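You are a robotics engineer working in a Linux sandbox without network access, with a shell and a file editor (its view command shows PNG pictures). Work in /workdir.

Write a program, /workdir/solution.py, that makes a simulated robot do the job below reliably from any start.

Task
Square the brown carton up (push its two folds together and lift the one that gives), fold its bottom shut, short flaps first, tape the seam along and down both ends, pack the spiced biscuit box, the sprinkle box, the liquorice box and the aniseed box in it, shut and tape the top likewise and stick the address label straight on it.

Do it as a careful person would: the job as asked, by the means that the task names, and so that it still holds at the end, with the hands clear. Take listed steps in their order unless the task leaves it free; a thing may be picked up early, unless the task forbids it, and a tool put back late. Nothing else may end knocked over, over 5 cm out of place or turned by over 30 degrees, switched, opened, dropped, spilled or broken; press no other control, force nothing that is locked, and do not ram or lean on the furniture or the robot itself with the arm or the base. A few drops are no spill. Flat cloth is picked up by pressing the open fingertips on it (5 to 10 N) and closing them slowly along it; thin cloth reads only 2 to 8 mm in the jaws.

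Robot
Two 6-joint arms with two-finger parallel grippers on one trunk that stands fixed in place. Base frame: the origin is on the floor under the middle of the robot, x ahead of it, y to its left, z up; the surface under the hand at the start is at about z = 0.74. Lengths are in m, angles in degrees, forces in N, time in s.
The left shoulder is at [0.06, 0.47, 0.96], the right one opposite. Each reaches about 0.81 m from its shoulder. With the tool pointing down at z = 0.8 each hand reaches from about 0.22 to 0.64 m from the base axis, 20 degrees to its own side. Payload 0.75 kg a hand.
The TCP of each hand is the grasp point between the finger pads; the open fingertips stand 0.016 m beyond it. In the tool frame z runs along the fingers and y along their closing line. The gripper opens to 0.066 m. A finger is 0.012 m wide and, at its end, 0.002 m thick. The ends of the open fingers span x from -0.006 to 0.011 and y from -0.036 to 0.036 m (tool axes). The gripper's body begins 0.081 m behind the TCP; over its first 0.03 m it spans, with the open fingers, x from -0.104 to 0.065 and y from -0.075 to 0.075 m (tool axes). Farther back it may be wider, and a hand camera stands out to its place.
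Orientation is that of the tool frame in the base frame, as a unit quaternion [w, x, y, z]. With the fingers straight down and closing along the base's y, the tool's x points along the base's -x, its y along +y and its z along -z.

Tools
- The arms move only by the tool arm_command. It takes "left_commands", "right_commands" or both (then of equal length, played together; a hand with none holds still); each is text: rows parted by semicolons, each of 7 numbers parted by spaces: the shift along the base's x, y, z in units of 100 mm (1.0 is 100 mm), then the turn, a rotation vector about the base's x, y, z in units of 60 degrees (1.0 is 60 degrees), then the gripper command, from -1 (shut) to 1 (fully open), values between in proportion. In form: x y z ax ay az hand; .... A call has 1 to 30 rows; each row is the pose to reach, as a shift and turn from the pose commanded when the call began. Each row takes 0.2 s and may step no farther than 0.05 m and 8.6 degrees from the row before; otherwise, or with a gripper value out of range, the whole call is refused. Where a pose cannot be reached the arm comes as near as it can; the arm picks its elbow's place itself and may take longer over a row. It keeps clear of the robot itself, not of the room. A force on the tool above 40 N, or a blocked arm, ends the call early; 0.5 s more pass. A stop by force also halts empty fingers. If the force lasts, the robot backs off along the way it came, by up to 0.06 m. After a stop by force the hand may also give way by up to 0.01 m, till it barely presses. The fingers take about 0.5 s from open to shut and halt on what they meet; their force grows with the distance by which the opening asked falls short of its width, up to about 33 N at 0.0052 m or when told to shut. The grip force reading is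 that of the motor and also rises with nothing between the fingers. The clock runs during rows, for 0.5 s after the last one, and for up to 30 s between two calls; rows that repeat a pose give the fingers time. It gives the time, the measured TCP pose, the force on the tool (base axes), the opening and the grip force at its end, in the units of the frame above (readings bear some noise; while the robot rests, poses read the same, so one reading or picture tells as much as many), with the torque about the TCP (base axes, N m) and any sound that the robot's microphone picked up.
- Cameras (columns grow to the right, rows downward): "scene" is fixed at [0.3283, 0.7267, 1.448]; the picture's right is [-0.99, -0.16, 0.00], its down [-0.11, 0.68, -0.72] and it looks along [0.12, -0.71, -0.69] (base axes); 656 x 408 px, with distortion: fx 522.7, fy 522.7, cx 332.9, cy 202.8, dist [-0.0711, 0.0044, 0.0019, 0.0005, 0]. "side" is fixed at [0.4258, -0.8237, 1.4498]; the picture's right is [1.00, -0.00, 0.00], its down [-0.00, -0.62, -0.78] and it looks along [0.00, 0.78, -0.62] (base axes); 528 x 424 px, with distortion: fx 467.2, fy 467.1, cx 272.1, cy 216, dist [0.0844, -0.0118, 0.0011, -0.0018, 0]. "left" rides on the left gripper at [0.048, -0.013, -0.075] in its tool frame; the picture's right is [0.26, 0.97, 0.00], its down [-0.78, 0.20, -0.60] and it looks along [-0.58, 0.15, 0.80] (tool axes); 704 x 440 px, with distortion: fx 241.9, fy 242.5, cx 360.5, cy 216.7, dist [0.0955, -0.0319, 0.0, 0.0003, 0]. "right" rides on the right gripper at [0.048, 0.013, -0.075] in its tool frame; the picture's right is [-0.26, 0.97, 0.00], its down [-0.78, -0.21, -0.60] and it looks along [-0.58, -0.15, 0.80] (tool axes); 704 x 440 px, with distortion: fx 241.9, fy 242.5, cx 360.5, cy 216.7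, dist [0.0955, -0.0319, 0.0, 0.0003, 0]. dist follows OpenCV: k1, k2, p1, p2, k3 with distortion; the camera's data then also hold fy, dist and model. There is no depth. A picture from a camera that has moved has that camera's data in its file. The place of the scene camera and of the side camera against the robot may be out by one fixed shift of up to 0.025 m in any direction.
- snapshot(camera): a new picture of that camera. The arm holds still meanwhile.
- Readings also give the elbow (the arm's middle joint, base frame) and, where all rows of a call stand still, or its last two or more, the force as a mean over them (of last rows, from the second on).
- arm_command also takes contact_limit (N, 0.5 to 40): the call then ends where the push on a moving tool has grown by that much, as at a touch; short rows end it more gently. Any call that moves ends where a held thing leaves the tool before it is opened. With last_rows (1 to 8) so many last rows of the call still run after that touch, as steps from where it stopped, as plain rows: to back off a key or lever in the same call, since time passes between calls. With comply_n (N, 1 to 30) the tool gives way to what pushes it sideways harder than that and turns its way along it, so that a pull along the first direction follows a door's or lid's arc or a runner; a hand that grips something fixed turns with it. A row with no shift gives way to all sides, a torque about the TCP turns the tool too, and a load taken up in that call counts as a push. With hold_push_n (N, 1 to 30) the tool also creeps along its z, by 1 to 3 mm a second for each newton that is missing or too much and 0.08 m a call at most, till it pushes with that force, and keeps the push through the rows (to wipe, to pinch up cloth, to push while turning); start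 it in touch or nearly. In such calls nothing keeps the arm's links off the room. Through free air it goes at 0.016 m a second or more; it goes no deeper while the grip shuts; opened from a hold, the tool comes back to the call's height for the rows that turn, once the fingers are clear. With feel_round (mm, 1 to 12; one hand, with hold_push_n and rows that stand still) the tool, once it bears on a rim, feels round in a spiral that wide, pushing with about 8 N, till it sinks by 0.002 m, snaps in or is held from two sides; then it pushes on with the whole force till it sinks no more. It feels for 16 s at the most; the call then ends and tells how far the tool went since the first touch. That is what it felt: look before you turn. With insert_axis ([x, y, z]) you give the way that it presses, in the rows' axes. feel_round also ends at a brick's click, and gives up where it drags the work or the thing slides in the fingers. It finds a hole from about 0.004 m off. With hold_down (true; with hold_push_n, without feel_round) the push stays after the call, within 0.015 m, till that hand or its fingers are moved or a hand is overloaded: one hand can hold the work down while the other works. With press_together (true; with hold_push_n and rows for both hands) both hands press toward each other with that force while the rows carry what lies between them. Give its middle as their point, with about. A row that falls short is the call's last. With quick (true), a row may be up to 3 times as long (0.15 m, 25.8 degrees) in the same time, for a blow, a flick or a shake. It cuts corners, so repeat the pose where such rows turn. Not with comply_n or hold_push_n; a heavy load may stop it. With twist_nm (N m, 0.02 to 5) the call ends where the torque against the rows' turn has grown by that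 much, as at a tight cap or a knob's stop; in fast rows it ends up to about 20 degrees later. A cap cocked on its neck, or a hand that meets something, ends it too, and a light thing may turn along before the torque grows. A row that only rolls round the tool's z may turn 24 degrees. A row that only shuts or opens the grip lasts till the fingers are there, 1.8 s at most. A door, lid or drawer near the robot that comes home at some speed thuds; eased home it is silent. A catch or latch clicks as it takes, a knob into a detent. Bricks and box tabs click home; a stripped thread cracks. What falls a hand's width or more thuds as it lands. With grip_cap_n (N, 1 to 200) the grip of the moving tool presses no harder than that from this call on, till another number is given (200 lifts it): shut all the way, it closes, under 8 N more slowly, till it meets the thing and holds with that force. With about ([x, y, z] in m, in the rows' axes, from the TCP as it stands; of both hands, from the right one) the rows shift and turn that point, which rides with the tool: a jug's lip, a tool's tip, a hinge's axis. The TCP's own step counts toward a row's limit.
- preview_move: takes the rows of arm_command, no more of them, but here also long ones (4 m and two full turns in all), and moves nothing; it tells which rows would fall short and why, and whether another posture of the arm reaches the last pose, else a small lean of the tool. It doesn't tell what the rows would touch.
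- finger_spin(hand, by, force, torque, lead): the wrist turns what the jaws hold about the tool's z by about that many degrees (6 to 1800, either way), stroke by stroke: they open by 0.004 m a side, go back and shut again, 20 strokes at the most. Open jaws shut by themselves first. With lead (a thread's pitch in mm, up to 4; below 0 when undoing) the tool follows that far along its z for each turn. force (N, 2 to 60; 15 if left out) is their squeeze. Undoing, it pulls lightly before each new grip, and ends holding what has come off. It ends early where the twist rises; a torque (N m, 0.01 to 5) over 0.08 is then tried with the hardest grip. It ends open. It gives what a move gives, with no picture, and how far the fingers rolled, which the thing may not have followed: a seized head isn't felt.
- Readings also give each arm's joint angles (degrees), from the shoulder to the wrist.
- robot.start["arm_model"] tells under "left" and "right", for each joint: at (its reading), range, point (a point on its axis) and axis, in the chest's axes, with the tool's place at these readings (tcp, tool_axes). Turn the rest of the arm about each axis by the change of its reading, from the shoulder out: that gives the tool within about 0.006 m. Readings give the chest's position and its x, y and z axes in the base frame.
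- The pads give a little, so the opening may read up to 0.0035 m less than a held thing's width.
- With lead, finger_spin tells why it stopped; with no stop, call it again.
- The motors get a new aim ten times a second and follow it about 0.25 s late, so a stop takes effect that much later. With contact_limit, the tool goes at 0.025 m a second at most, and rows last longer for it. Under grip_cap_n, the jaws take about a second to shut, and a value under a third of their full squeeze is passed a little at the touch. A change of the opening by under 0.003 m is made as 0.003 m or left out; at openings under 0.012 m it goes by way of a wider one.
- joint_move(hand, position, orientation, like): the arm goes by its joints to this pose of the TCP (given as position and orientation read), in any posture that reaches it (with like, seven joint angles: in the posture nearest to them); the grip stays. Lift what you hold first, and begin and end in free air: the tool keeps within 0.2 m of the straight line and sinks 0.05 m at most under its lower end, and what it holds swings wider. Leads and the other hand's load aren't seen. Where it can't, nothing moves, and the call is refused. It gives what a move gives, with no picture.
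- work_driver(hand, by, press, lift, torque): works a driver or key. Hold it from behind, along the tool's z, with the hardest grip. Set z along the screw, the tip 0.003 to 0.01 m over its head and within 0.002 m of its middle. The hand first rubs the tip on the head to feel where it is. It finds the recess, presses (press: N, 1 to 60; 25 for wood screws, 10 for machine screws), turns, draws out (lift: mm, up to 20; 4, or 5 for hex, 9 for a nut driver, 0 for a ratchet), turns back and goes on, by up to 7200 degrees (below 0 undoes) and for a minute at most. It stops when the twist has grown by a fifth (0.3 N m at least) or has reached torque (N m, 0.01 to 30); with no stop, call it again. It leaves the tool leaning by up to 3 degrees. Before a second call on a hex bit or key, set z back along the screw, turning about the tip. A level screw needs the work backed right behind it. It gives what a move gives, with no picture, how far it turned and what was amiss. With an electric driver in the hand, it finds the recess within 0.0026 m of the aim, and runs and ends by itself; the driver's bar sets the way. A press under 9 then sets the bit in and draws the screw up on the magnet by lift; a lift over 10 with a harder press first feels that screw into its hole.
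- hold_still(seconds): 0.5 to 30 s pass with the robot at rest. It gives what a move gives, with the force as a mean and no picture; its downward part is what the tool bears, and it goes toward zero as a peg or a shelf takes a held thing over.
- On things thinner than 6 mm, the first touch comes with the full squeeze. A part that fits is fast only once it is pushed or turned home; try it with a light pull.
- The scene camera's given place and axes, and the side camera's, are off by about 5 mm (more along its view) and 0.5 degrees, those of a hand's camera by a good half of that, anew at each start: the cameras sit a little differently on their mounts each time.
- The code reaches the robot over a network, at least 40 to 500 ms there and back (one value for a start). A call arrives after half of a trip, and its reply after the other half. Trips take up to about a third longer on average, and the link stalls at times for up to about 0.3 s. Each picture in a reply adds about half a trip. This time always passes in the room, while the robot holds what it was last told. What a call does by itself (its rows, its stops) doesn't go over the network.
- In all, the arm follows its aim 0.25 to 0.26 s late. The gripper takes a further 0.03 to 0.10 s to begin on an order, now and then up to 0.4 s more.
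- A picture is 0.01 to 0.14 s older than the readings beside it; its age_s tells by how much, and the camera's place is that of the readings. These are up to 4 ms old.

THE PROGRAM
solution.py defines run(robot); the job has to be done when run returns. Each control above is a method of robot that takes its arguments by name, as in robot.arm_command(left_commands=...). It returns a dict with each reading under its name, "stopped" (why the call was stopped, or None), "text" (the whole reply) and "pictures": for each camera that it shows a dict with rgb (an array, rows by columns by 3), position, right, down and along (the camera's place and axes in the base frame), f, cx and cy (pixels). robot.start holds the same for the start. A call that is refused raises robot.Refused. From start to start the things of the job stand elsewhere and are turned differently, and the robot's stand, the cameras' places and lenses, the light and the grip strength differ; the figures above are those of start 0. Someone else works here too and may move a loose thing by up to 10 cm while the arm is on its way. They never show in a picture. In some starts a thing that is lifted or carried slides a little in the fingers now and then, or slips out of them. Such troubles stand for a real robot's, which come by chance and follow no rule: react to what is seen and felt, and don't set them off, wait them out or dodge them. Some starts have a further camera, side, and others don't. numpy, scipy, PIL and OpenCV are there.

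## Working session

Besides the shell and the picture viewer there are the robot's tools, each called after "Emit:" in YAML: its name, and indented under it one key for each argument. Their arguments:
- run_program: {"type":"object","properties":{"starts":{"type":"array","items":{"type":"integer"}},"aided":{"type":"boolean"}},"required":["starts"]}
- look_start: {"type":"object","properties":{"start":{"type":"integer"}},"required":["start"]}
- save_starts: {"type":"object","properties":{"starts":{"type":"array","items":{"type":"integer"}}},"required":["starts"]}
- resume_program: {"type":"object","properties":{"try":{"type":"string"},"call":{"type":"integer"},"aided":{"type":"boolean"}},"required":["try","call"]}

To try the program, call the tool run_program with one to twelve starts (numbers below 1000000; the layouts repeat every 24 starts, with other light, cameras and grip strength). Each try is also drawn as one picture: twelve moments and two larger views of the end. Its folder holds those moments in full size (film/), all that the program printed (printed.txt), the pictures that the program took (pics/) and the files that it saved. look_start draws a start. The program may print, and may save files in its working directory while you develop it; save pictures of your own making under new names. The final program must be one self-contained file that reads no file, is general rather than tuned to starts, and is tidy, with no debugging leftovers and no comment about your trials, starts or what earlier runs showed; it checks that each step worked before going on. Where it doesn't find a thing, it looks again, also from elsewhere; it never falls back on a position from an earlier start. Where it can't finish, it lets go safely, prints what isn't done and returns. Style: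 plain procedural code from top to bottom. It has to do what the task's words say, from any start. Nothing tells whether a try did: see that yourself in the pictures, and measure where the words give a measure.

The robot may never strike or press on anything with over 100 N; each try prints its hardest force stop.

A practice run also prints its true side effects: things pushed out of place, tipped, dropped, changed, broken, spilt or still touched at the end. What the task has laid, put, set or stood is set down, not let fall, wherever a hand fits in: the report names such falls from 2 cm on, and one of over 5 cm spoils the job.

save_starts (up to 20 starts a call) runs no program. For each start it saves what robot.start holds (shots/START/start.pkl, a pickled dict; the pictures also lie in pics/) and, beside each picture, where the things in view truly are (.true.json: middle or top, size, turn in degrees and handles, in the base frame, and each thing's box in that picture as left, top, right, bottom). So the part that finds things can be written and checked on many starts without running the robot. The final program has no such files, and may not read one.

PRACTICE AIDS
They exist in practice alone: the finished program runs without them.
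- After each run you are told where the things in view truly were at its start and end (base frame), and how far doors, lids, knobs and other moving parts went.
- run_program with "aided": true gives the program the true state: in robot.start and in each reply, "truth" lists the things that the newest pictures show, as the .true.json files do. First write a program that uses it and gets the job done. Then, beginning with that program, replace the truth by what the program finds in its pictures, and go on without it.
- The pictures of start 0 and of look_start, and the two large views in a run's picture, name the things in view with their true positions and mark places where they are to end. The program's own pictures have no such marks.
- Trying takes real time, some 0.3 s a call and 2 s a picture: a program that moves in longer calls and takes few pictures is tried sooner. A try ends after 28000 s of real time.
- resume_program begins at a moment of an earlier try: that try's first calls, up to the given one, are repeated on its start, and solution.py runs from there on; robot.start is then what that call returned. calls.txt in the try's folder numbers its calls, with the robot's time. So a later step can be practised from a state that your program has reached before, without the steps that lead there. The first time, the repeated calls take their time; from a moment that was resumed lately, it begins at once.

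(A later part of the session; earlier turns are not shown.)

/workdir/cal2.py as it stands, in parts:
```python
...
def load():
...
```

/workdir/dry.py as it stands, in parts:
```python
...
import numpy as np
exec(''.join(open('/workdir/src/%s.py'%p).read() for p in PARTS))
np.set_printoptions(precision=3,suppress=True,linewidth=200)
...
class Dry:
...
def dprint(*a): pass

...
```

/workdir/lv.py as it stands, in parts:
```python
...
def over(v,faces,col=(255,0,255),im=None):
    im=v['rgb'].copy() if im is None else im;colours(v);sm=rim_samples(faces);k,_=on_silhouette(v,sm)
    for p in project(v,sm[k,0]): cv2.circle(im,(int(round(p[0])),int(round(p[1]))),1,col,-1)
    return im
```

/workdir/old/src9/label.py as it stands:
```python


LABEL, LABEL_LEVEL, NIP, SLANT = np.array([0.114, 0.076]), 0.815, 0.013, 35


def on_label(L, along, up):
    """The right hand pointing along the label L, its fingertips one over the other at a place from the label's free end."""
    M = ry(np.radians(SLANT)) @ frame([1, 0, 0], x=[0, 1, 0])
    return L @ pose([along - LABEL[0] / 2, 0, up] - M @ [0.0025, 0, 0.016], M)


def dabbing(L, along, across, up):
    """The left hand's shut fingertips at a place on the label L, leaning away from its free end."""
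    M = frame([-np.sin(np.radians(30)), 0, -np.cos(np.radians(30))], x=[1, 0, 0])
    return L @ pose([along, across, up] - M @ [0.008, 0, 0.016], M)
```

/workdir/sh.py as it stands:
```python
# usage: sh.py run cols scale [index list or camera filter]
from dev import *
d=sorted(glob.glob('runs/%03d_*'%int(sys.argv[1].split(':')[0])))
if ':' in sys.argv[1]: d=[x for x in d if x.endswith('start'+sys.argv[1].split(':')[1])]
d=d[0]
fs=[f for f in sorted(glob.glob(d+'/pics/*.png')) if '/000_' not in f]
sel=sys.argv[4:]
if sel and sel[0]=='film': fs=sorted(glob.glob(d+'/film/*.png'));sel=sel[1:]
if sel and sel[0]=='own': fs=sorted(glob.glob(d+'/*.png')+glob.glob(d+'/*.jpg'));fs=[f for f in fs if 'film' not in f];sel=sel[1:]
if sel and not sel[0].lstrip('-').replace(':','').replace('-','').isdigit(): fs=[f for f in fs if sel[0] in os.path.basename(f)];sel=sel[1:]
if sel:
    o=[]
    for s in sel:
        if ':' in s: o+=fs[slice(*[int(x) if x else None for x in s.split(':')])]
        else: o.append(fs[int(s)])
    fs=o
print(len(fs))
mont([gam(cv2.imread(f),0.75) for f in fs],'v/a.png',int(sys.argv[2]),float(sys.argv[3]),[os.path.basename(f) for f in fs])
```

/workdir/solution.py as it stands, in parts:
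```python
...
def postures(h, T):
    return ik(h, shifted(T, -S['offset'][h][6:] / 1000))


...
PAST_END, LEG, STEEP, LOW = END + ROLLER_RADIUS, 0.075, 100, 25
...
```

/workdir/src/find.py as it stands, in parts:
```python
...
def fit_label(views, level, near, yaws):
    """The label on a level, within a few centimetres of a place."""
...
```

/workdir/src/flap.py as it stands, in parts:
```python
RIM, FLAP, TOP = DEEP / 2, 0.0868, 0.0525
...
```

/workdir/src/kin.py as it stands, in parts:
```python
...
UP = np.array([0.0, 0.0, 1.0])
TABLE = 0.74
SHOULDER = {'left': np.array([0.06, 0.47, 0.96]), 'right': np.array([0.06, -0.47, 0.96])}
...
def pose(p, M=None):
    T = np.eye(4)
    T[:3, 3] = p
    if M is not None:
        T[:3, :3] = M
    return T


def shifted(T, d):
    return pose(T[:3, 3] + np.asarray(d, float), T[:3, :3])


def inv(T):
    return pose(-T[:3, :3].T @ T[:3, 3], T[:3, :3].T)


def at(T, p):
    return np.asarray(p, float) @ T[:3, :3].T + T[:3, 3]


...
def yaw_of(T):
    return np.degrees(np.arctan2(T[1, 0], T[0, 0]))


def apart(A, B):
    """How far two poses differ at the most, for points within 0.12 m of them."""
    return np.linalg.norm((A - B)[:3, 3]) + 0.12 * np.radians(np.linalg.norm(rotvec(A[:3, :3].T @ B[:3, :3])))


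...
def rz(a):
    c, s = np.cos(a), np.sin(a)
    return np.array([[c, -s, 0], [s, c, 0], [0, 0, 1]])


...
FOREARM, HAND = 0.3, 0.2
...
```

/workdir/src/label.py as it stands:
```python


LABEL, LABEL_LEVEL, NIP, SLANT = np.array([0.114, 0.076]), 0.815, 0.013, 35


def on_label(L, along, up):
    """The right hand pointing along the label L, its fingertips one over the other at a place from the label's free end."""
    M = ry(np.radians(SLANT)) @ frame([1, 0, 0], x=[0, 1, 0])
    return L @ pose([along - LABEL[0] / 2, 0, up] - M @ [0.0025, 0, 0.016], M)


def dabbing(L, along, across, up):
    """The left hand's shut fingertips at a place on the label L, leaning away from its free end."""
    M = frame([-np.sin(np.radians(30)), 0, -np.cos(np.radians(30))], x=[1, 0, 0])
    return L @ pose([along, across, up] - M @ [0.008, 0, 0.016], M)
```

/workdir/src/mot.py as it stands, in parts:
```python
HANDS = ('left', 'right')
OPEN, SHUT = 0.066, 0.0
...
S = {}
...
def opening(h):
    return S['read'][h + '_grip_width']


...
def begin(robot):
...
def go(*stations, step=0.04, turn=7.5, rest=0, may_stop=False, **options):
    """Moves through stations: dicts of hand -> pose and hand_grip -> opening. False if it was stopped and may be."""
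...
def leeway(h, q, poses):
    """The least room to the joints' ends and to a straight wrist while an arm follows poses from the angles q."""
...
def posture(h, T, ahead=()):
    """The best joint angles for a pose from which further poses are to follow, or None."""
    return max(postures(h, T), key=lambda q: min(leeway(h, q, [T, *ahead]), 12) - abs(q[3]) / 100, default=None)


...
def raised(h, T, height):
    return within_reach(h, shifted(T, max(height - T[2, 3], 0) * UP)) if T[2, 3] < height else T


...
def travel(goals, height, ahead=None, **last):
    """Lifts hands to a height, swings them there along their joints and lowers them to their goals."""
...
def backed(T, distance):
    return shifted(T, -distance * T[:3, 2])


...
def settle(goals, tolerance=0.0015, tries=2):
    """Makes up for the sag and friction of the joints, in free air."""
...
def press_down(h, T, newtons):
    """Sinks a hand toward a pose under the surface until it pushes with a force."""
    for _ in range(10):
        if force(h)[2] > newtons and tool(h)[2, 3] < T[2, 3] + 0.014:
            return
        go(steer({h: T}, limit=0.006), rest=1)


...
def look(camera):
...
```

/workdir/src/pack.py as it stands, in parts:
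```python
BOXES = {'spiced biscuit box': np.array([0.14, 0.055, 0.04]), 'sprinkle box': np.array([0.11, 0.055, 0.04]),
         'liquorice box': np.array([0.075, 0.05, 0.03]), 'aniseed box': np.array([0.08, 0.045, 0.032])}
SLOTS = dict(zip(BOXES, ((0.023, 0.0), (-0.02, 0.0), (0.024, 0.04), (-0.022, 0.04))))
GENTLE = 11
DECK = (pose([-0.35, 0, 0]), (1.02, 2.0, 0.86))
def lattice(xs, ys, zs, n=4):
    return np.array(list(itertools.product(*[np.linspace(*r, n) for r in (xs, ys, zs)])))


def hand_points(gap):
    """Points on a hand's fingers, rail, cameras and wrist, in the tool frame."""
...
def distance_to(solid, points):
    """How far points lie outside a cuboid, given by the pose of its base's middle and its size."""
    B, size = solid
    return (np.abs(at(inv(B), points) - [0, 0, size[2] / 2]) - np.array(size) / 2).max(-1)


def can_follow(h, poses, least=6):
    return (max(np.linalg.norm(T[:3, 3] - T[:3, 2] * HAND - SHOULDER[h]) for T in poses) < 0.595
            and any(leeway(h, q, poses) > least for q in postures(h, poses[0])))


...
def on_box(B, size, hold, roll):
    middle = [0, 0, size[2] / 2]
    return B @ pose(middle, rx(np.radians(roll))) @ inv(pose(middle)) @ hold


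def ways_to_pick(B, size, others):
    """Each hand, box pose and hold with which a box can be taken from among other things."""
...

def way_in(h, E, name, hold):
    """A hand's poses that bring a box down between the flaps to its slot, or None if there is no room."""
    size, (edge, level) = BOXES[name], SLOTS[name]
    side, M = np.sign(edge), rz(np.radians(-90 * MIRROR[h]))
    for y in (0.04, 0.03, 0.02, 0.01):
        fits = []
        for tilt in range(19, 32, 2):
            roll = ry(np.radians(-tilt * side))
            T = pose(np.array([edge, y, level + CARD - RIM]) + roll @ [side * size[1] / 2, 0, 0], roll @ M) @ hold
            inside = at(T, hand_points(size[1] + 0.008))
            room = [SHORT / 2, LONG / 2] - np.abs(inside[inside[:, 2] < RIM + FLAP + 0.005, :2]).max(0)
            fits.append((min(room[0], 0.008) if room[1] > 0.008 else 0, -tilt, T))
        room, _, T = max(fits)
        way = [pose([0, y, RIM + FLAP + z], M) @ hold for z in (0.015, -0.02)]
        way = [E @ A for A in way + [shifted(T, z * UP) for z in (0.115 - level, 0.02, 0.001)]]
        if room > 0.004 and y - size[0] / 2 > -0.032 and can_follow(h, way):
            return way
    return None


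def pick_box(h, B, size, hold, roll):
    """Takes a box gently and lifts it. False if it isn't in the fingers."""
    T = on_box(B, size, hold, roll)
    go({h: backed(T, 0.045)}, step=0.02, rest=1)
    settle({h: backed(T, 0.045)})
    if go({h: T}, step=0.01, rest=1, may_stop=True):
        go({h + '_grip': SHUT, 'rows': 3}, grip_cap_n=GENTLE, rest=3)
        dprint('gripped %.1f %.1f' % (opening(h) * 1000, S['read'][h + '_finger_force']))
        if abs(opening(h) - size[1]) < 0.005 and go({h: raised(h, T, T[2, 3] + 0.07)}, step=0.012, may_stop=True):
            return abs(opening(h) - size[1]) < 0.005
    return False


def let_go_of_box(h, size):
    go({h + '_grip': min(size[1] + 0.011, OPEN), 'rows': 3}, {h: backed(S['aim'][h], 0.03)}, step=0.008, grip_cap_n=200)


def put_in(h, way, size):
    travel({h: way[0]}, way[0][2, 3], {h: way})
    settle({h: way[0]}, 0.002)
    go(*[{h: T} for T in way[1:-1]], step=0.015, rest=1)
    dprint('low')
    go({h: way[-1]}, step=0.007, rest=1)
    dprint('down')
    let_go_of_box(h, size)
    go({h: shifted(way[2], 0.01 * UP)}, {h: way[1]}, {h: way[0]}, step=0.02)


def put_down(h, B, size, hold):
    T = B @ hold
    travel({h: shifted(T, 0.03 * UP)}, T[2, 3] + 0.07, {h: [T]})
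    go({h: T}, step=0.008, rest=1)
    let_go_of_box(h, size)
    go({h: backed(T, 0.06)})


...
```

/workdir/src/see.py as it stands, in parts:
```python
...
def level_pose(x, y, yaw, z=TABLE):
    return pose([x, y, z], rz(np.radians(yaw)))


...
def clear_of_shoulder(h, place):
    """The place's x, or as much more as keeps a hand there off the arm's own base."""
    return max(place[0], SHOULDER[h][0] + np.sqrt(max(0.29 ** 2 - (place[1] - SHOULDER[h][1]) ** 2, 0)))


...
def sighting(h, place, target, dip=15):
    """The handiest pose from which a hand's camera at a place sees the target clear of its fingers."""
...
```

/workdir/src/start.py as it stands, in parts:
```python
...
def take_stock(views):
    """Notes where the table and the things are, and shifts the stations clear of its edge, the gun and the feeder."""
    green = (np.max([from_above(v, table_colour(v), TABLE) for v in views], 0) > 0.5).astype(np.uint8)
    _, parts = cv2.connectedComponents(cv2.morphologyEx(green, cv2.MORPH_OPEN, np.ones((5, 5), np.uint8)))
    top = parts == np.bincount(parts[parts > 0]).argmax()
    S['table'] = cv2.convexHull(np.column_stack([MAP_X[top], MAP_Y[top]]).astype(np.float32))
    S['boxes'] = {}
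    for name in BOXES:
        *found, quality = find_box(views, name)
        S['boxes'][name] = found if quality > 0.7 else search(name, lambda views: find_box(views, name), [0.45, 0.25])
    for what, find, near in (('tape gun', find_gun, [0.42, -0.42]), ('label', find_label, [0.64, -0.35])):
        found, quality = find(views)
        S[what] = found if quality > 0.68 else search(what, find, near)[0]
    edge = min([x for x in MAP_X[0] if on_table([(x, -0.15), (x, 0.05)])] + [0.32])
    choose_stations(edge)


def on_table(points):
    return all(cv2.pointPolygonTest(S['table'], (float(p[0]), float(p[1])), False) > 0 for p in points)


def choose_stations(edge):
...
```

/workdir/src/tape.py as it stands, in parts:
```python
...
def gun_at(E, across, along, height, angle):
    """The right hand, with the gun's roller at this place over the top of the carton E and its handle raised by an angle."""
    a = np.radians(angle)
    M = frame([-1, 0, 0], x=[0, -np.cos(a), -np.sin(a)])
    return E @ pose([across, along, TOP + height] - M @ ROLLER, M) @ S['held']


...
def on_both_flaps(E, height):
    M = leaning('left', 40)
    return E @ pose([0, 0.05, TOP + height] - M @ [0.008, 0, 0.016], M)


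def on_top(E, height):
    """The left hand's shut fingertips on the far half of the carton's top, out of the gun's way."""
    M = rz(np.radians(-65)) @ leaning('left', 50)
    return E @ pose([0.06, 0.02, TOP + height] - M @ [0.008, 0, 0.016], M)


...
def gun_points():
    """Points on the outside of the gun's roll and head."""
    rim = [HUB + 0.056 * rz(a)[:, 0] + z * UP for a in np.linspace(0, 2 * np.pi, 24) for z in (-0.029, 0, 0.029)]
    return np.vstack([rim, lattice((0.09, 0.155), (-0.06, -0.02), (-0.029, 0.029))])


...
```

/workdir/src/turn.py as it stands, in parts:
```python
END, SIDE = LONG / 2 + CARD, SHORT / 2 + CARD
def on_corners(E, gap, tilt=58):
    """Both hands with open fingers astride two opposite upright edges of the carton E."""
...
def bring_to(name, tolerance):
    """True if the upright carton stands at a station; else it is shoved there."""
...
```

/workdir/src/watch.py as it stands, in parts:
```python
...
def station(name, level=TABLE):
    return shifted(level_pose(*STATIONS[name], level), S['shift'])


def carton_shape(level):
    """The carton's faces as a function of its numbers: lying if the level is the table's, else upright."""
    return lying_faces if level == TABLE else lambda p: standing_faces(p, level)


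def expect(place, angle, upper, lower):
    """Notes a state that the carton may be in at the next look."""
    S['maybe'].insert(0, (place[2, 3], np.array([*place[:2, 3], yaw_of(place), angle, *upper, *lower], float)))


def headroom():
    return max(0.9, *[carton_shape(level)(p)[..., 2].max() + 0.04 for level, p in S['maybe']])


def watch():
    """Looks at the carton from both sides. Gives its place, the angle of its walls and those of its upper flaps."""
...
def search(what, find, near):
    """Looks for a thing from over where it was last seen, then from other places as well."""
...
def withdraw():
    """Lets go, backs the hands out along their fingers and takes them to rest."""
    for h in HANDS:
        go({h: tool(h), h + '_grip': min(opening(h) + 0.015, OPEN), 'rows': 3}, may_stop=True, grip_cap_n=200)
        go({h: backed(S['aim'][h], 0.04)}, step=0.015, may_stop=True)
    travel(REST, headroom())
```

```bash
cd /workdir; python3 - <<'E'
def sub(f,a,b,n=1):
    s=open('/workdir/src/'+f).read(); assert s.count(a)>=1,(f,a); open('/workdir/src/'+f,'w').write(s.replace(a,b) if n==0 else s.replace(a,b,n))
sub('pack.py',"SLOTS = dict(zip(BOXES, ((0.023, 0.0), (-0.02, 0.0), (0.024, 0.04), (-0.022, 0.04))))","SLOTS = dict(zip(BOXES, (0.023, -0.02, 0.024, -0.022)))")
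sub('pack.py','''def way_in(h, E, name, hold):
    """A hand's poses that bring a box down between the flaps to its slot, or None if there is no room."""
    size, (edge, level) = BOXES[name], SLOTS[name]
''','''def slot_level(name):
    """The height of what lies under a box in the carton: the boxes go in two layers of two."""
    k = list(BOXES).index(name)
    return S['boxes'][list(BOXES)[k - 2]][1][2] if k > 1 else 0.0


def way_in(h, E, name, hold):
    """A hand's poses that bring a box down between the flaps to its slot, or None if there is no room."""
    size, edge, level = S['boxes'][name][1], SLOTS[name], slot_level(name)
''')
s=open('/workdir/src/pack.py').read()
a=s.index('def pick_box');b=s.index('def let_go_of_box')
s=s[:a]+'''def carton_solid(level, p):
    F = level_pose(*p[:3])
    own = at(inv(F), carton_shape(level)(p).reshape(-1, 3))
    return F @ pose([*(own.max(0) + own.min(0))[:2] / 2, 0]), (*np.ptp(own[:, :2], axis=0), own[:, 2].max())


def other_boxes(name):
    return [box for other, box in S['boxes'].items() if other != name and other not in S['packed']]


def look_for_box(name):
    near = S['boxes'][name][0][:3, 3]
    S['boxes'][name] = search(name, lambda views: max(find_box(views, name, near), find_box(views, name), key=lambda fit: fit[2]), near)


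def take_box(name, plan_for):
    """Picks a box up gently, in the plainest way for which there is a plan. Gives hand, hold and plan, or None."""
    B, size = S['boxes'][name]
    for h, F, hold, roll in ways_to_pick(B, size, other_boxes(name) + [carton_solid(*S['maybe'][0])]):
        plan = plan_for(h, hold)
        if plan is not None:
            break
    else:
        return None
    T = on_box(F, size, hold, roll)
    travel({h: backed(T, 0.09)}, headroom() + 0.03, {h: [T]}, **{h + '_grip': OPEN})
    seen, lying, quality = find_box(look_round(), name, B[:3, 3])
    seen = min(seen, seen @ pose([0, 0, 0], rz(np.pi)), key=lambda A: apart(A, F))
    dprint('box %s %s %.2f %.0f' % (name, h, quality, apart(seen, F) * 1000))
    if quality < 0.6 or apart(seen, F) > 0.03 or lying[1] != size[1]:
        look_for_box(name)
        raise RuntimeError('the %s is not where it was' % name)
    T = on_box(seen, size, hold, roll)
    go({h: backed(T, 0.045)}, step=0.02, rest=1)
    settle({h: backed(T, 0.045)})
    go({h: T}, step=0.01, rest=1)
    go({h + '_grip': SHUT, 'rows': 3}, grip_cap_n=GENTLE, rest=3)
    dprint('gripped %.1f %.1f' % (opening(h) * 1000, S['read'][h + '_finger_force']))
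    check_grip(h, size[1])
    go({h: raised(h, T, T[2, 3] + 0.07)}, step=0.012)
    check_grip(h, size[1])
    return h, hold, plan


'''+s[b:]
s+='''

def footprint(B, size):
    return at(B, lattice(*(size[:2, None] * [-0.5, 0.5]), (0.005, 0.005), 6)[::6])


def in_the_way(B, size):
    """Whether a box lies where the carton and the hands are going to be."""
    points, (level, p) = footprint(B, size), S['maybe'][0]
    moves = np.linspace(0, 1, 4) if level == TABLE and p[3] < 15 else [0]
    goal = np.array([*station('flat')[:2, 3], 0, *p[3:]])
    return (((points - S['shift'])[:, :2] < [0.545, 0.225]).all(1).any()
            or any(distance_to(carton_solid(level, p + s * (goal - p)), points).min() < 0.008 * (s > 0) for s in moves))


def packable(name, B, size):
    E = station('pack', SQUAT)
    solids = other_boxes(name) + [(station('pack'), (2 * SIDE + 0.02, 2 * END + 0.02, 0.19))]
    return any(way_in(h, E, name, hold) for h, _, hold, _ in itertools.islice(ways_to_pick(B, size, solids), 12))


def parking_place(h, name, hold):
    """A free place where a hand can set a box down and from which it can be packed, or None."""
    size, solids = S['boxes'][name][1], other_boxes(name)
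    spots = sorted(itertools.product(np.arange(0.26, 0.6, 0.02), np.arange(0.26, 0.58, 0.02)), key=lambda p: np.hypot(p[0] - 0.42, p[1] - 0.33))
    for gap, (x, y), turn in itertools.product((0.04, 0.022), spots, (0, 30, -30, 60, -60, 90)):
        B = level_pose(x, y, 180 + turn + np.degrees(np.arctan2(y - SHOULDER[h][1], x - SHOULDER[h][0])))
        T, points = B @ hold, footprint(B, size)
        if (x >= clear_of_shoulder(h, B[:3, 3]) - 0.02 and all(distance_to(o, points).min() > gap for o in solids)
                and on_table(footprint(B, size + 0.02)) and not in_the_way(B, size)
                and all(distance_to(o, at(T, hand_points(OPEN))).min() > 0.006 for o in [DECK, carton_solid(*S['maybe'][0]), *solids])
                and can_follow(h, [shifted(T, 0.05 * UP), T]) and packable(name, B, size)):
            return B
    return None


def set_aside(name):
    """Moves a box to a free place, or else turns it so that it can be taken."""
    B, size = S['boxes'][name]
    taken = take_box(name, lambda h, hold: parking_place(h, name, hold) if h == 'left' else None)
    if taken:
        h, hold, place = taken
        put_down(h, place, size, hold)
        S['boxes'][name] = place, size
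    else:
        swing_round(B, size)
        look_for_box(name)


def make_room(name):
    B, size = S['boxes'][name]
    if not in_the_way(B, size) and packable(name, B, size):
        return True
    set_aside(name)
    return False


def pack(name):
    if not bring_to('pack', 0.03):
        return False
    E, size = watch()[0], S['boxes'][name][1]
    taken = take_box(name, lambda h, hold: way_in(h, E, name, hold))
    if not taken:
        set_aside(name)
        return False
    h, _, way = taken
    put_in(h, way, size)
    S['packed'].append(name)
    look(h)
    return True
'''
open('/workdir/src/pack.py','w').write(s)
sub('pack.py',"    settle({h: way[0]}, 0.002)\n","    settle({h: way[0]}, 0.002)\n    check_carton()\n    check_grip(h, size[1])\n")
sub('pack.py',"    travel({h: shifted(T, 0.03 * UP)}, T[2, 3] + 0.07, {h: [T]})\n    go({h: T}, step=0.008, rest=1)\n","    travel({h: shifted(T, 0.06 * UP)}, T[2, 3] + 0.07, {h: [T]})\n    go({h: shifted(T, 0.02 * UP), 'step': 0.02}, {h: T}, step=0.007, rest=1)\n    check_grip(h, size[1])\n")
sub('start.py',"    S['boxes'] = {}\n","    S['boxes'], S['packed'] = {}, []\n")
E
cat >> src/label.py <<'E'


def take_label():
    """Looks at the label, nips its free end and draws it off the feeder."""
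    for _ in range(3):
        before = S['label']
        travel({'right': sighting('right', at(before, [-0.1, 0, 0.16]), before[:3, 3], 20)}, 0.92, right_grip=OPEN)
        L, quality = fit_label([look('right')], LABEL_LEVEL, before[:3, 3], yaw_of(before) + np.arange(-12, 13, 4))
        dprint('label %.2f' % quality)
        S['label'] = L if quality > 0.55 else search('label', find_label, before[:3, 3])[0]
        if apart(S['label'], before) < 0.025:
            break
    L = S['label']
    start, T = on_label(L, NIP - 0.035, 0.004), on_label(L, NIP, 0)
    travel({'right': shifted(start, 0.05 * UP)}, 0.87, {'right': [start, T]}, right_grip=0.026)
    for goal in (start, T):
        go({'right': goal}, step=0.01, rest=1)
        settle({'right': goal})
    go({'right': on_label(L, 0.0175, 0.0143), 'right_grip': SHUT, 'rows': 2}, rest=3)
    go({'right': on_label(L, -0.0145, 0.075)}, step=0.015, rest=1)


def stick_label():
    """Lays the label down, far end first, on the near half of the top and dabs it on all over."""
    if S.get('labelled'):
        return True
    if not bring_to('tape', 0.04):
        return False
    G = watch()[0] @ pose([-0.042, 0, TOP], rz(np.pi / 2))
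    take_label()
    look('right')
    travel({'right': on_label(G, 0.0405, 0.1)}, 0.94)
    check_carton()
    go({'right': on_label(G, 0.0405, 0.085)}, rest=1)
    settle({'right': on_label(G, 0.0405, 0.085)})
    go({'right': on_label(G, 0.0405, 0.069)}, step=0.005, rest=1)
    arc = [(np.interp(a, [8.5, 43], [0.0975, 0.1005]), np.radians(a)) for a in (38, 32, 26, 20, 14, 8.5)]
    go(*[{'right': on_label(G, LABEL[0] - r * np.cos(a), r * np.sin(a))} for r, a in arc], step=0.005, rest=1)
    travel({'left': dabbing(G, 0.03, 0, 0.03)}, 0.95, left_grip=SHUT)
    go({'left': dabbing(G, 0.03, 0, 0.004)}, step=0.008, rest=1)
    press_down('left', dabbing(G, 0.03, 0, -0.01), 8)
    go({'right_grip': 0.012, 'rows': 3}, {'right': on_label(G, -0.0185, 0.0203)}, step=0.006, rest=1)
    go({'right': on_label(G, -0.08, 0.07), 'left': dabbing(G, 0.03, 0, 0.015)}, step=0.02)
    for along, across in itertools.product((0.042, 0, -0.042), (-0.02, 0.02)):
        go(*[{'left': dabbing(G, along, across, up), 'rows': 2} for up in (0.015, -0.012, -0.012, 0.015)], step=0.014)
    S['labelled'] = True
    watch()
    return True
E
cat > src/job.py <<'E'


JOB = [('find the things', survey),
       *[('make room round the ' + name, make_room, name) for name in BOXES],
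       ('square the carton up', square_up),
       ('stand the carton on end', stand_on_end),
       ('fold the first bottom flap', crease_first_flap),
       ('fold the bottom shut', fold_flaps),
       ('tape the bottom', tape_seam),
       ('turn the carton over', turn_over),
       *[('pack the ' + name, pack, name) for name in BOXES],
       ('fold the first top flap', crease_first_flap),
       ('fold the top shut', fold_flaps),
       ('tape the top', tape_seam),
       ('stick the label on', stick_label)]


def persist(step, *args):
    """Calls a step, which looks and then acts, until it reports its work done. After trouble the hands withdraw first."""
    for _ in range(7):
        try:
            if step(*args):
                return True
        except (RuntimeError, S['robot'].Refused) as trouble:
            print('Trouble:', trouble)
            withdraw()
    return False


def run(robot):
    begin(robot)
    for k, (_, *step) in enumerate(JOB):
        if not persist(*step):
            print('Not done:', '; '.join(what for what, *_ in JOB[k:]))
            break
    withdraw()
E
cat > t6.py <<'E'
PARTS='kin cam mot see sq stand flap turn tape pack label find watch start job'.split()
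exec(open('dry.py').read())
import time
W=pickle.load(open('world.pkl','rb'))
def check_carton(): pass
def check_grip(*a): pass
def look_round(): return []
def find_box(v,n,near=None): return (*S['boxes'][n],0.9)
def look_for_box(n): pass
_sw=swing_round
def swing_round(B,size):
    _sw(B,size);n=[k for k,v in S['boxes'].items() if v[0] is B][0];OUTP.append('nudge')
    h=min(HANDS,key=lambda h:np.linalg.norm(B[:3,3]-SHOULDER[h]));o=(B[:3,3]-SHOULDER[h]);a=np.degrees(np.arctan2(o[1],o[0]));d=(a-yaw_of(B)+90)%180-90
    S['boxes'][n]=level_pose(*B[:2,3],yaw_of(B)+d-np.sign(d)*min(17,abs(d)/2)),size
for s in map(int,sys.argv[1:]) if sys.argv[1:] else W:
    w=W[s];R=Dry();begin(R);t=time.time()
    S.update({'boxes':{n:(B,BOXES[n]) for n,B in w['B'].items()},'packed':[],'maybe':[],'tape gun':w['G'],'label':w['L']})
    S['table']=np.array([[w['edge'],-0.7],[0.8,-0.7],[0.8,w['left']],[w['edge'],w['left']]],np.float32)
    expect(w['C'],2,STRAIGHT,STRAIGHT);choose_stations(w['edge']);OUTP=[]
    for n in BOXES:
        for k in range(4):
            try:
                if make_room(n): break
            except RuntimeError as e: OUTP.append(str(e))
        else: OUTP.append('FAIL')
        if k: OUTP.append('%s->%.2f,%.2f,%.0f'%(n[:4],*S['boxes'][n][0][:2,3],yaw_of(S['boxes'][n][0])))
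    print(s,S['shift'][:2],*OUTP,[int(packable(n,*S['boxes'][n])) for n in BOXES],'%.0fs'%(time.time()-t),flush=True)
E
timeout 570 python3 t6.py
```

```text
0 [0. 0.] spic->0.42,0.42,172 anis->0.56,0.32,103 [1, 1, 1, 1] 1s
1 [0. 0.] liqu->0.42,0.36,-167 anis->0.52,0.40,111 [1, 1, 1, 1] 1s
2 [0. 0.] spic->0.42,0.38,166 [1, 1, 1, 1] 1s
3 [0.   0.02] spri->0.42,0.42,-128 anis->0.56,0.46,119 [1, 1, 1, 1] 1s
4 [0.   0.08] spic->0.42,0.40,169 spri->0.48,0.50,-176 liqu->0.34,0.52,-170 anis->0.56,0.32,163 [1, 1, 1, 1] 2s
5 [0.   0.06] spic->0.52,0.38,-131 spri->0.32,0.32,-180 anis->0.58,0.28,130 [1, 1, 1, 1] 1s
6 [0.   0.06] spic->0.42,0.36,133 spri->0.44,0.50,155 liqu->0.30,0.32,178 [1, 1, 1, 1] 1s
7 [0.046 0.   ] spri->0.54,0.38,139 nudge liqu->0.36,0.48,-178 anis->0.36,0.30,120 [1, 1, 1, 1] 2s
8 [0.   0.05] spri->0.42,0.34,100 liqu->0.52,0.42,174 [1, 1, 1, 1] 1s
9 [0.   0.08] spri->0.52,0.44,-94 nudge nudge nudge nudge FAIL anis->0.59,-0.02,41 [1, 1, 1, 0] 2s
10 [0.   0.08] spic->0.48,0.44,116 anis->0.34,0.52,-140 [1, 1, 1, 1] 1s
11 [0.   0.07] spic->0.42,0.34,-170 nudge liqu->0.40,0.44,175 anis->0.58,0.30,132 [1, 1, 1, 1] 2s
12 [0. 0.] spri->0.42,0.32,157 liqu->0.46,0.42,173 anis->0.54,0.28,-112 [1, 1, 1, 1] 1s
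13 [0.   0.01] spic->0.48,0.38,138 spri->0.34,0.44,-126 anis->0.26,0.28,136 [1, 1, 1, 1] 2s
14 [0.   0.04] spic->0.30,0.30,175 liqu->0.50,0.32,161 nudge anis->0.50,0.44,146 [1, 1, 1, 1] 2s
15 [0. 0.] nudge liqu->0.64,-0.08,-163 [1, 1, 1, 1] 1s
16 [0.   0.08] spic->0.34,0.38,132 [1, 1, 1, 1] 1s
17 [0.01 0.  ] nudge anis->0.46,0.42,143 [1, 1, 1, 1] 1s
18 [0.018 0.05 ] spic->0.34,0.36,99 anis->0.42,0.50,155 [1, 1, 1, 1] 1s
19 [0. 0.] spic->0.42,0.32,157 liqu->0.46,0.42,173 [1, 1, 1, 1] 1s
20 [0. 0.] spic->0.42,0.34,-140 spri->0.52,0.26,-175 liqu->0.34,0.40,-134 [1, 1, 1, 1] 2s
21 [0. 0.] spri->0.38,0.36,-139 anis->0.50,0.42,144 [1, 1, 1, 1] 1s
22 [0.   0.08] spri->0.40,0.36,-168 [1, 1, 1, 1] 0s
23 [0. 0.] spic->0.42,0.34,160 spri->0.52,0.42,174 nudge liqu->0.34,0.26,173 anis->0.56,0.30,-109 [1, 1, 1, 1] 2s
```

```bash
cd /workdir; cat > t7.py <<'E'
PARTS='kin cam mot see sq stand flap turn tape pack label find watch start job'.split()
exec(open('dry.py').read())
W=pickle.load(open('world.pkl','rb'))
R=Dry();begin(R);S['held']=DROOPED
def keyposes(E):
    return [gun_at(E,0,*a) for a in [(-PAST_END-0.03,0.02,95),(-PAST_END-0.012,-0.08,100),(-PAST_END+0.03,-0.08,100),(-PAST_END+0.03,0.03,100),(-0.04,0,100),(0.09,0,100),(0.09,0.01,60),(0.09,0,25),(END+0.04,0,25),(END-0.02,-0.08,25),(END-0.01,-0.05,52),(PAST_END+0.06,0.06,52)]]
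def margin(E):
    P=keyposes(E);q=posture('right',P[0],P)
    if q is None: return -1,0
    return leeway('right',q,P),1000*(0.604-max(np.linalg.norm(T[:3,3]-T[:3,2]*HAND-SHOULDER['right']) for T in P))
def clear(E,L):
    feeder=shifted(L,(TABLE-LABEL_LEVEL)*UP)@pose([0.012,0,0]),(0.15,0.12,LABEL_LEVEL-TABLE)
    g=gun_at(E,0,-PAST_END-0.02,-LEG,STEEP)@inv(DROOPED)
    return 1000*distance_to(feeder,at(g,gun_points())).min()
for x in (0.385,0.36):
  for yaw in (46,38):
    for y in (-0.1,-0.07,-0.04,-0.01):
        E=level_pose(x,y,yaw,SQUAT)
        print(x,yaw,y,'tall %3.0f %3.0f low %3.0f %3.0f'%(*margin(level_pose(x,y,yaw,TALL)),*margin(E)),'|',*['%d:%.0f'%(s,clear(E,W[s]['L'])) for s in (3,4,5,6,8,9,11,14,16,18,23)])
for dx in (0.018,0.046): print(dx,margin(level_pose(0.385+dx,-0.1,46,TALL)),margin(level_pose(0.385+dx,-0.1,46,SQUAT)))
E
python3 t7.py; python3 - <<'E'
import json,glob
for f in glob.glob('/workdir/shots/*/pics/*.true.json'):
    T={t['name']:t for t in json.load(open(f))['things']}
    if 'label feeder' in T: print(T['label feeder'],T['address label']['centre'],T['address label']['yaw']);break
E
```

```text
0.385 46 -0.1 tall  -1 -26 low  -1  -3 | 3:14 4:-6 5:-2 6:-1 8:-5 9:-6 11:16 14:5 16:31 18:6 23:42
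0.385 46 -0.07 tall  -1 -52 low  -1 -33 | 3:19 4:-6 5:0 6:9 8:5 9:-4 11:14 14:15 16:14 18:18 23:69
0.385 46 -0.04 tall  -1 -78 low  -1 -62 | 3:29 4:-2 5:16 6:16 8:19 9:-2 11:12 14:29 16:7 18:28 23:99
0.385 46 -0.01 tall  -1 -105 low  -1 -92 | 3:52 4:16 5:37 6:40 8:41 9:5 11:24 14:56 16:16 18:33 23:129
0.385 38 -0.1 tall  -1 -67 low  -1 -54 | 3:16 4:-6 5:-6 6:-0 8:-5 9:-2 11:32 14:5 16:54 18:24 23:24
0.385 38 -0.07 tall  -1 -96 low  -1 -84 | 3:16 4:-6 5:5 6:9 8:-1 9:-2 11:30 14:13 16:39 18:24 23:45
0.385 38 -0.04 tall  -1 -125 low  -1 -113 | 3:29 4:-2 5:12 6:16 8:15 9:-2 11:29 14:20 16:25 18:24 23:75
0.385 38 -0.01 tall  -1 -155 low  -1 -143 | 3:45 4:7 5:19 6:31 8:29 9:5 11:29 14:42 16:19 18:42 23:105
0.36 46 -0.1 tall  -1 -27 low  -1  -7 | 3:16 4:-6 5:3 6:7 8:-2 9:-2 11:29 14:7 16:47 18:23 23:42
0.36 46 -0.07 tall  -1 -53 low  -1 -37 | 3:27 4:-2 5:7 6:16 8:6 9:-2 11:29 14:16 16:27 18:23 23:69
0.36 46 -0.04 tall  -1 -80 low  -1 -66 | 3:40 4:5 5:16 6:29 8:26 9:5 11:29 14:35 16:17 18:38 23:99
0.36 46 -0.01 tall  -1 -108 low  -1 -96 | 3:57 4:14 5:31 6:36 8:45 9:15 11:30 14:61 16:29 18:50 23:129
0.36 38 -0.1 tall  -1 -69 low  -1 -56 | 3:36 4:-2 5:5 6:12 8:-2 9:5 11:55 14:8 16:69 18:44 23:24
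0.36 38 -0.07 tall  -1 -98 low  -1 -86 | 3:31 4:-2 5:5 6:16 8:5 9:5 11:53 14:21 16:58 18:44 23:45
0.36 38 -0.04 tall  -1 -127 low  -1 -116 | 3:39 4:5 5:18 6:24 8:16 9:5 11:51 14:31 16:42 18:44 23:75
0.36 38 -0.01 tall  -1 -157 low  -1 -145 | 3:52 4:12 5:28 6:43 8:34 9:8 11:49 14:44 16:33 18:44 23:105
0.018 (-1.0, np.float64(-25.132331011643693)) (-1.0, np.float64(-0.9471028848068164))
0.046 (-1.0, np.float64(-25.189100953752263)) (np.float64(2.7369941992360793), np.float64(1.594510757659262))
{'name': 'label feeder', 'centre': [0.606, -0.323, 0.777], 'size': [0.12, 0.118, 0.075], 'yaw': -74.0, 'tilt': 0, 'foot_top_z': [0.74, 0.815], 'box': [51, 158, 136, 228]} [0.581, -0.33, 0.815] -74.0
```

```bash
cd /workdir; cat > t8.py <<'E'
exec(open('t7.py').read().split('for x in')[0])
for lv in (TALL,SQUAT):
  for st_ in ((0.385,-0.1,46),(0.385,-0.04,46),(0.385,-0.02,60),(0.36,-0.02,60)):
    E=level_pose(*st_,lv);print(st_,[int(1000*(0.604-np.linalg.norm(T[:3,3]-T[:3,2]*HAND-SHOULDER['right']))) for T in keyposes(E)])
E=level_pose(0.385,-0.1,46,SQUAT)
for T in keyposes(E): print(T[:3,3],T[:3,3]-T[:3,2]*HAND,[q.round() for q in postures('right',T)])
E
python3 t8.py; ls runs | sed -n '70,110p' | tr '\n' ' '; grep -v '^RESUME' runs/095*/solution.py | tail -22; cat runs/095*/printed.txt | tail -60 | cut -c1-100
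```

```text
(0.385, -0.1, 46) [72, 124, 141, 81, 118, 129, 71, 37, -17, 42, 74, -25]
(0.385, -0.04, 46) [55, 106, 119, 61, 91, 91, 20, -20, -75, -17, 18, -78]
(0.385, -0.02, 60) [-4, 39, 60, 7, 49, 78, 57, 46, 0, 53, 70, -18]
(0.36, -0.02, 60) [14, 60, 79, 25, 65, 90, 60, 42, -5, 48, 70, -21]
(0.385, -0.1, 46) [118, 156, 174, 129, 164, 177, 111, 52, -3, 45, 101, 12]
(0.385, -0.04, 46) [100, 137, 150, 107, 135, 135, 57, -6, -62, -14, 42, -43]
(0.385, -0.02, 60) [36, 66, 87, 49, 89, 121, 97, 61, 14, 56, 97, 19]
(0.36, -0.02, 60) [56, 87, 108, 69, 107, 134, 100, 58, 8, 51, 97, 16]
[ 0.543 -0.245  1.044] [ 0.464 -0.346  1.198] [array([ 17.,  13.,  85.,  28.,  51., -39.]), array([  17.,   13.,   85., -152.,  -51.,  141.])]
[ 0.542 -0.243  0.939] [ 0.472 -0.353  1.091] [array([ 16.,  20.,  96.,  43.,  40., -54.]), array([  16.,   20.,   96., -137.,  -40.,  126.])]
[ 0.511 -0.214  0.939] [ 0.442 -0.324  1.091] [array([ 21.,  17., 101.,  42.,  35., -51.]), array([  21.,   17.,  101., -138.,  -35.,  129.])]
[ 0.511 -0.214  1.049] [ 0.442 -0.324  1.201] [array([ 21.,  10.,  88.,  30.,  51., -34.]), array([  21.,   10.,   88., -150.,  -51.,  146.])]
[ 0.464 -0.168  1.019] [ 0.395 -0.279  1.171] [array([ 30.,   7.,  98.,  28.,  41., -28.]), array([  30.,    7.,   98., -152.,  -41.,  152.])]
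[ 0.371 -0.078  1.019] [ 0.301 -0.188  1.171] [array([ 49.,   4., 102.,  10.,  34.,   1.])]
[0.279 0.011 1.03 ] [ 0.135 -0.028  1.163] [array([ 80.,  19.,  83., -49.,  64.,  40.]), array([  80.,   19.,   83.,  131.,  -64., -140.])]
[0.215 0.072 0.952] [0.026 0.077 1.017] [array([ 94.,  49.,  60., -70.,  88.,  36.]), array([  94.,   49.,   60.,  110.,  -88., -144.])]
[0.162 0.123 0.952] [-0.027  0.128  1.017] []
[0.205 0.082 0.872] [0.016 0.087 0.937] [array([ 94.,  59.,  57., -70.,  87.,  42.]), array([  94.,   59.,   57.,  110.,  -87., -138.])]
[0.245 0.043 0.96 ] [0.088 0.017 1.081] [array([ 87.,  31.,  79., -57.,  68.,  49.]), array([  87.,   31.,   79.,  123.,  -68., -131.])]
[0.186 0.1   1.07 ] [0.029 0.074 1.191] [array([ 93.,  44.,  36., -52.,  91.,  27.]), array([  93.,   44.,   36.,  128.,  -91., -153.])]
069_start18 070_start18 071_start18 072_start18 073_start18 074_start18 075_start18 076_start18 077_start18 078_start18 079_start18 080_start18 081_start18 082_start18 083_start18 084_start18 085_start18 086_start18 087_start18 088_start18 089_start18 090_start18 091_start18 092_start18 093_start18 094_start18 095_start18 096_start18 097_start18 098_start18 099_start18 100_start18 101_start0 101_start1 101_start10 101_start11 101_start2 101_start3 101_start4 101_start5 101_start6 def looks(tag):
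    S['tag']=tag
    for c in S['mount']: look(c)
def run(robot):
    global dprint,trueE
    dbegin(robot);S['end']='top';WATCH.append('brown carton')
    dprint=lambda s:print(s,NCALL[0],fl(),ff())
    trueE=lambda z=None:lowE()
    G0=lying()
    for k in range(3):
        try: fetch_gun(lying());break
        except RuntimeError as e: print(e);go({'right_grip':0.05},rest=4)
    E=S['E']=lowE();S['held']=pose([-0.04,-0.016,-0.006], frame([0.77,0,-0.64],x=[1,0,0]));S['tag']='gun';look('right')
    travel({'left':on_both_flaps(E,0.07),'right':gun_at(E,0,-PAST_END-0.03,0.02,95)},1.04,left_grip=OPEN);looks('ready')
    S['held']=inv(gunpose())@tool('right');print(gs())
    hold_flaps(E);dprint('held');mark('gun')
    try: lay_tape(E)
    except RuntimeError as e: print(e)
    travel({'left':shifted(REST['left'],[0.1,0.05,0])},1.03)
    return_gun(G0);travel(REST,1.05);looks('taped');mark('taped');print(cs());ends(lowE())
    keep()

gun d[ 4  1 -7] r[-2.2 11.9  0.1] tilt89 w22.0
held 338 C[0.448, -0.037, 0.792] y-45 t90 w91 L90 R90 F90 B90 F[-2  6 17][-3 -1 -4]
MARK gun 338 t=745
2 -148 -77 | -6 -146 -82 | -7 -146 -82 | -0 0 |F-5 M0.06 
5 -150 -74 | -1 -149 -77 | -0 -149 -77 | -0 0 |F-5 M0.00 
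6 -130 -74 | -1 -136 -83 | -3 -135 -83 | -0 0 |F-5 M-0.19 
6 -125 -74 | -1 -136 -82 | -2 -136 -82 | -0 0 |F-5 M-0.25 
7 -120 -74 | -0 -135 -82 | -0 -135 -83 | -0 0 |F-6 M-0.40 
7 -115 -74 | -0 -133 -82 | -0 -136 -83 | -0 0 |F-5 M-0.54 
7 -110 -74 | 0 -133 -82 | -1 -134 -82 | -0 0 |F-4 M-0.67 rip
7 -110 2 | -2 -130 -10 | -2 -135 -12 | -0 0 |F-8 M-0.72 rip, snap, rip, rip
8 -111 9 | 1 -129 -2 | 1 -134 -4 | -0 0 |F-6 M-0.64 
8 -112 16 | 2 -122 7 | 1 -127 4 | -0 0 |F-6 M-0.24 
7 -113 23 | -0 -118 11 | -2 -121 9 | -0 0 |F-7 M0.01 
7 -114 30 | 0 -116 18 | -2 -118 17 | -0 0 |F-6 M0.03 
6 -106 30 | 1 -106 20 | 0 -108 19 | -0 0 |F-3 M0.01 
6 -106 22 | 2 -106 14 | 1 -108 12 | -0 0 |F-2 M0.04 
5 -104 18 | 2 -104 11 | 1 -105 10 | -0 0 |F-2 M0.11 rip
4 -102 14 | 3 -102 11 | 3 -103 11 | -0 0 |F0 M0.18 
2 -100 10 | 2 -101 11 | 2 -102 10 | -0 0 |F2 M0.27 
1 -98 6 | 3 -100 10 | 2 -98 10 | -0 0 |F3 M0.33 rip
-1 -38 6 | 0 -40 10 | -1 -39 10 | -0 0 |F2 M0.32 rip, rip
-1 22 6 | 2 21 10 | -1 23 10 | -0 0 |F1 M0.33 rip, rip
-2 81 6 | -2 80 10 | -2 81 9 | -0 0 |F1 M0.33 rip, rip
-1 81 10 | -2 81 10 | -8 82 11 | -0 0 |F-2 M0.16 
0 81 14 | -3 81 10 | -9 82 11 | -0 0 |F-2 M0.29 rip
2 83 10 | -1 82 9 | -8 83 11 | -0 0 |F-1 M0.07 
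3 85 6 | -0 82 9 | -9 83 11 | -0 0 |F0 M-0.26 
3 87 2 | 1 83 8 | -6 82 12 | -0 0 |F2 M-0.56 rip
2 113 2 | 2 108 7 | -6 108 12 | -0 0 |F1 M-0.52 rip
1 117 2 | -0 113 7 | -9 113 11 | -0 0 |F-0 M-0.49 
1 121 2 | -1 115 7 | -9 115 12 | -0 0 |F2 M-0.55 
1 125 2 | -4 128 1 | -12 127 6 | -0 0 |F-1 M-0.04 
3 129 -4 | -1 135 -8 | -10 136 -5 | -0 0 |F-4 M0.36 
4 119 -4 | -1 133 -20 | -10 135 -19 | -0 0 |F-5 M0.58 rip
4 114 -4 | -1 132 -20 | -7 135 -21 | -0 0 |F-6 M0.64 
5 109 -4 | -1 131 -19 | -10 135 -22 | -0 0 |F-6 M0.71 
5 109 -32 | -1 131 -41 | -6 135 -45 | -0 0 |F-2 M0.75 rip
6 109 -65 | -1 129 -73 | -6 135 -79 | -0 0 |F-1 M0.68 snap, rip
7 113 -43 | -0 128 -60 | -5 135 -65 | -0 0 |F-6 M0.63 
7 113 -42 | 0 128 -59 | -5 136 -63 | -0 0 |F-6 M0.56 
7 113 -41 | -0 127 -56 | -5 136 -60 | -0 0 |F-6 M0.49 snap
7 113 -40 | -1 129 -54 | -3 139 -57 | -0 0 |F-6 M0.51 
7 153 -35 | 3 153 -40 | 1 164 -44 | -0 0 |F-5 M0.23 
MARK taped 401 t=864
C[0.448, -0.037, 0.792] y-45 t90 wall L91 R91 | bot L90~ R90~ F90~ B90~ | top L90 R90 F90 B90
```

```bash
cd /workdir; cat > t8.py <<'E'
exec(open('t7.py').read().split('for x in')[0])
def keyposes(E):
    return [gun_at(E,0,*a) for a in [(-PAST_END-0.03,0.0,95),(-PAST_END+0.03,-0.08,100),(-PAST_END+0.03,0.03,100),(0.09,0,100),(0.09,0,25),(END+0.012,0,25),(END-0.02,-0.08,25),(PAST_END+0.03,-0.035,52)]]
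def deck(E): return 1000*min(distance_to(DECK,np.vstack([at(T,hand_points(0.02)),at(T@inv(DROOPED),gun_points())])).min() for T in keyposes(E))
def left(E):
    P=[on_both_flaps(E,0.07),on_both_flaps(E,0),on_top(E,0.05),on_top(E,0)]
    q=posture('left',P[0],P)
    return (-1 if q is None else leeway('left',q,P)),1000*(0.604-max(np.linalg.norm(T[:3,3]-T[:3,2]*HAND-SHOULDER['left']) for T in P))
def corners(E):
    o=[]
    for h in HANDS:
        P=[on_corners(E,g)[h] for g in (0.05,0)];q=posture(h,P[0],P);o.append(-1 if q is None else leeway(h,q,P))
    return o
for st_ in ((0.385,-0.1,46),(0.385,-0.08,48),(0.385,-0.06,52),(0.39,-0.04,55),(0.39,-0.02,58),(0.39,0,61),(0.375,-0.04,55),(0.375,-0.06,52),(0.403,-0.1,46),(0.431,-0.1,46),(0.431,-0.06,52)):
    E=level_pose(*st_,SQUAT);Tl=level_pose(*st_,TALL)
    print(st_,'tall %2.0f %2.0f L%2.0f %2.0f c%2.0f %2.0f|low %2.0f %2.0f L%2.0f %2.0f c%2.0f %2.0f deck %2.0f'%(*margin(Tl),*left(Tl),*corners(Tl),*margin(E),*left(E),*corners(E),deck(E)),'|',*['%d:%.0f'%(s,clear(E,W[s]['L'])) for s in (3,4,5,6,8,9,11,14,16,18)])
E
python3 t8.py
```

```text
(0.385, -0.1, 46) tall 13  4 L27 37 c30 30|low 11 19 L17 56 c30 30 deck -38 | 3:14 4:-6 5:-2 6:-1 8:-5 9:-6 11:16 14:5 16:31 18:6
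(0.385, -0.08, 48) tall -1 -3 L27 57 c30 30|low  9 12 L-1 76 c28 30 deck -38 | 3:16 4:-6 5:-2 6:5 8:5 9:-6 11:9 14:10 16:12 18:16
(0.385, -0.06, 52) tall 13  4 L26 82 c30 30|low 11 18 L-1 103 c24 30 deck -38 | 3:27 4:-2 5:16 6:22 8:16 9:-2 11:13 14:29 16:5 18:17
(0.39, -0.04, 55) tall 13  5 L25 101 c30 30|low 11 19 L-1 122 c22 30 deck -38 | 3:47 4:16 5:45 6:53 8:32 9:1 11:16 14:50 16:5 18:33
(0.39, -0.02, 58) tall 14  6 L24 122 c30 30|low 11 20 L-1 144 c19 30 deck -38 | 3:76 4:44 5:78 6:86 8:57 9:19 11:23 14:79 16:14 18:63
(0.39, 0, 61) tall -1  0 L-1 136 c27 30|low 11 22 L-1 165 c17 29 deck -38 | 3:106 4:77 5:112 6:119 8:86 9:45 11:48 14:109 16:16 18:95
(0.375, -0.04, 55) tall 12  3 L24 112 c30 30|low 10 17 L-1 133 c20 30 deck -38 | 3:49 4:16 5:43 6:48 8:36 9:1 11:16 14:53 16:15 18:33
(0.375, -0.06, 52) tall 11  2 L25 90 c30 30|low 11 16 L-1 110 c23 30 deck -38 | 3:29 4:-2 5:16 6:19 8:16 9:-2 11:14 14:29 16:5 18:27
(0.403, -0.1, 46) tall 14  6 L23 24 c30 30|low 12 20 L17 42 c30 30 deck -36 | 3:5 4:-6 5:-6 6:-2 8:-6 9:-6 11:5 14:-2 16:21 18:5
(0.431, -0.1, 46) tall 15  8 L15  3 c30 30|low 12 22 L11 21 c30 30 deck -24 | 3:0 4:-16 5:-6 6:-6 8:-6 9:-15 11:-6 14:-2 16:5 18:-2
(0.431, -0.06, 52) tall 16  9 L28 48 c30 30|low 12 23 L15 67 c29 30 deck -33 | 3:19 4:2 5:27 6:35 8:9 9:-6 11:-2 14:22 16:-6 18:13
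```

```bash
cd /workdir; cat > t9.py <<'E'
exec(open('t8.py').read().split('for st_')[0])
for st_ in ((0.385,-0.1,46),(0.385,-0.06,52),(0.39,-0.02,58),(0.41,-0.02,58)):
    E=level_pose(*st_,SQUAT)
    P=np.vstack([np.vstack([at(T,hand_points(0.02)),at(T@inv(DROOPED),gun_points())]) for T in keyposes(E)])
    for z in (0.83,0.85,0.87): Q=P[P[:,2]<z];print(z,Q[Q[:,0].argmin()],end=' ')
    print()
    for T in [on_both_flaps(E,0.07),on_both_flaps(E,0),on_top(E,0.05),on_top(E,0)]: print('   ',[q.round() for q in postures('left',T)])
E
python3 t9.py; python3 sh.py 95 3 0.8 film 6:9
```

```text
0.83 [0.09  0.082 0.828] 0.85 [0.09  0.082 0.828] 0.87 [0.09  0.082 0.828] 
    [array([ 66.,  30.,  80., -26.,  35.,  39.]), array([  66.,   30.,   80.,  154.,  -35., -141.])]
    [array([ 66.,  36.,  84., -34.,  26.,  49.]), array([  66.,   36.,   84.,  146.,  -26., -131.])]
    [array([ 42.,  45.,  62.,  53.,  62., -89.]), array([  42.,   45.,   62., -127.,  -62.,   91.])]
    [array([ 42.,  50.,  64.,  56.,  58., -95.]), array([  42.,   50.,   64., -124.,  -58.,   85.])]
0.83 [0.072 0.09  0.828] 0.85 [0.072 0.09  0.828] 0.87 [0.072 0.09  0.828] 
    [array([ 67.,  25.,  89., -33.,  34.,  51.]), array([  67.,   25.,   89.,  147.,  -34., -129.])]
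    [array([ 67.,  31.,  93., -44.,  26.,  64.]), array([  67.,   31.,   93.,  136.,  -26., -116.])]
    [array([ 39.,  36.,  80.,  58.,  54., -95.]), array([  39.,   36.,   80., -122.,  -54.,   85.])]
    [array([  39.,   41.,   81.,   62.,   51., -102.]), array([  39.,   41.,   81., -118.,  -51.,   78.])]
0.83 [0.063 0.097 0.828] 0.85 [0.059 0.145 0.842] 0.87 [0.059 0.145 0.842] 
    [array([ 66.,  21.,  96., -39.,  35.,  61.]), array([  66.,   21.,   96.,  141.,  -35., -119.])]
    [array([ 66.,  28., 100., -52.,  27.,  76.]), array([  66.,   28.,  100.,  128.,  -27., -104.])]
    [array([ 36.,  29.,  92.,  62.,  49., -99.]), array([  36.,   29.,   92., -118.,  -49.,   81.])]
    [array([  36.,   34.,   94.,   68.,   46., -108.]), array([  36.,   34.,   94., -112.,  -46.,   72.])]
0.83 [0.083 0.097 0.828] 0.85 [0.079 0.145 0.842] 0.87 [0.079 0.145 0.842] 
    [array([ 64.,  22.,  93., -37.,  34.,  57.]), array([  64.,   22.,   93.,  143.,  -34., -123.])]
    [array([ 64.,  29.,  97., -49.,  26.,  71.]), array([  64.,   29.,   97.,  131.,  -26., -109.])]
    [array([ 35.,  31.,  88.,  60.,  51., -98.]), array([  35.,   31.,   88., -120.,  -51.,   82.])]
    [array([  35.,   36.,   89.,   65.,   48., -106.]), array([  35.,   36.,   89., -115.,  -48.,   74.])]
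3
```

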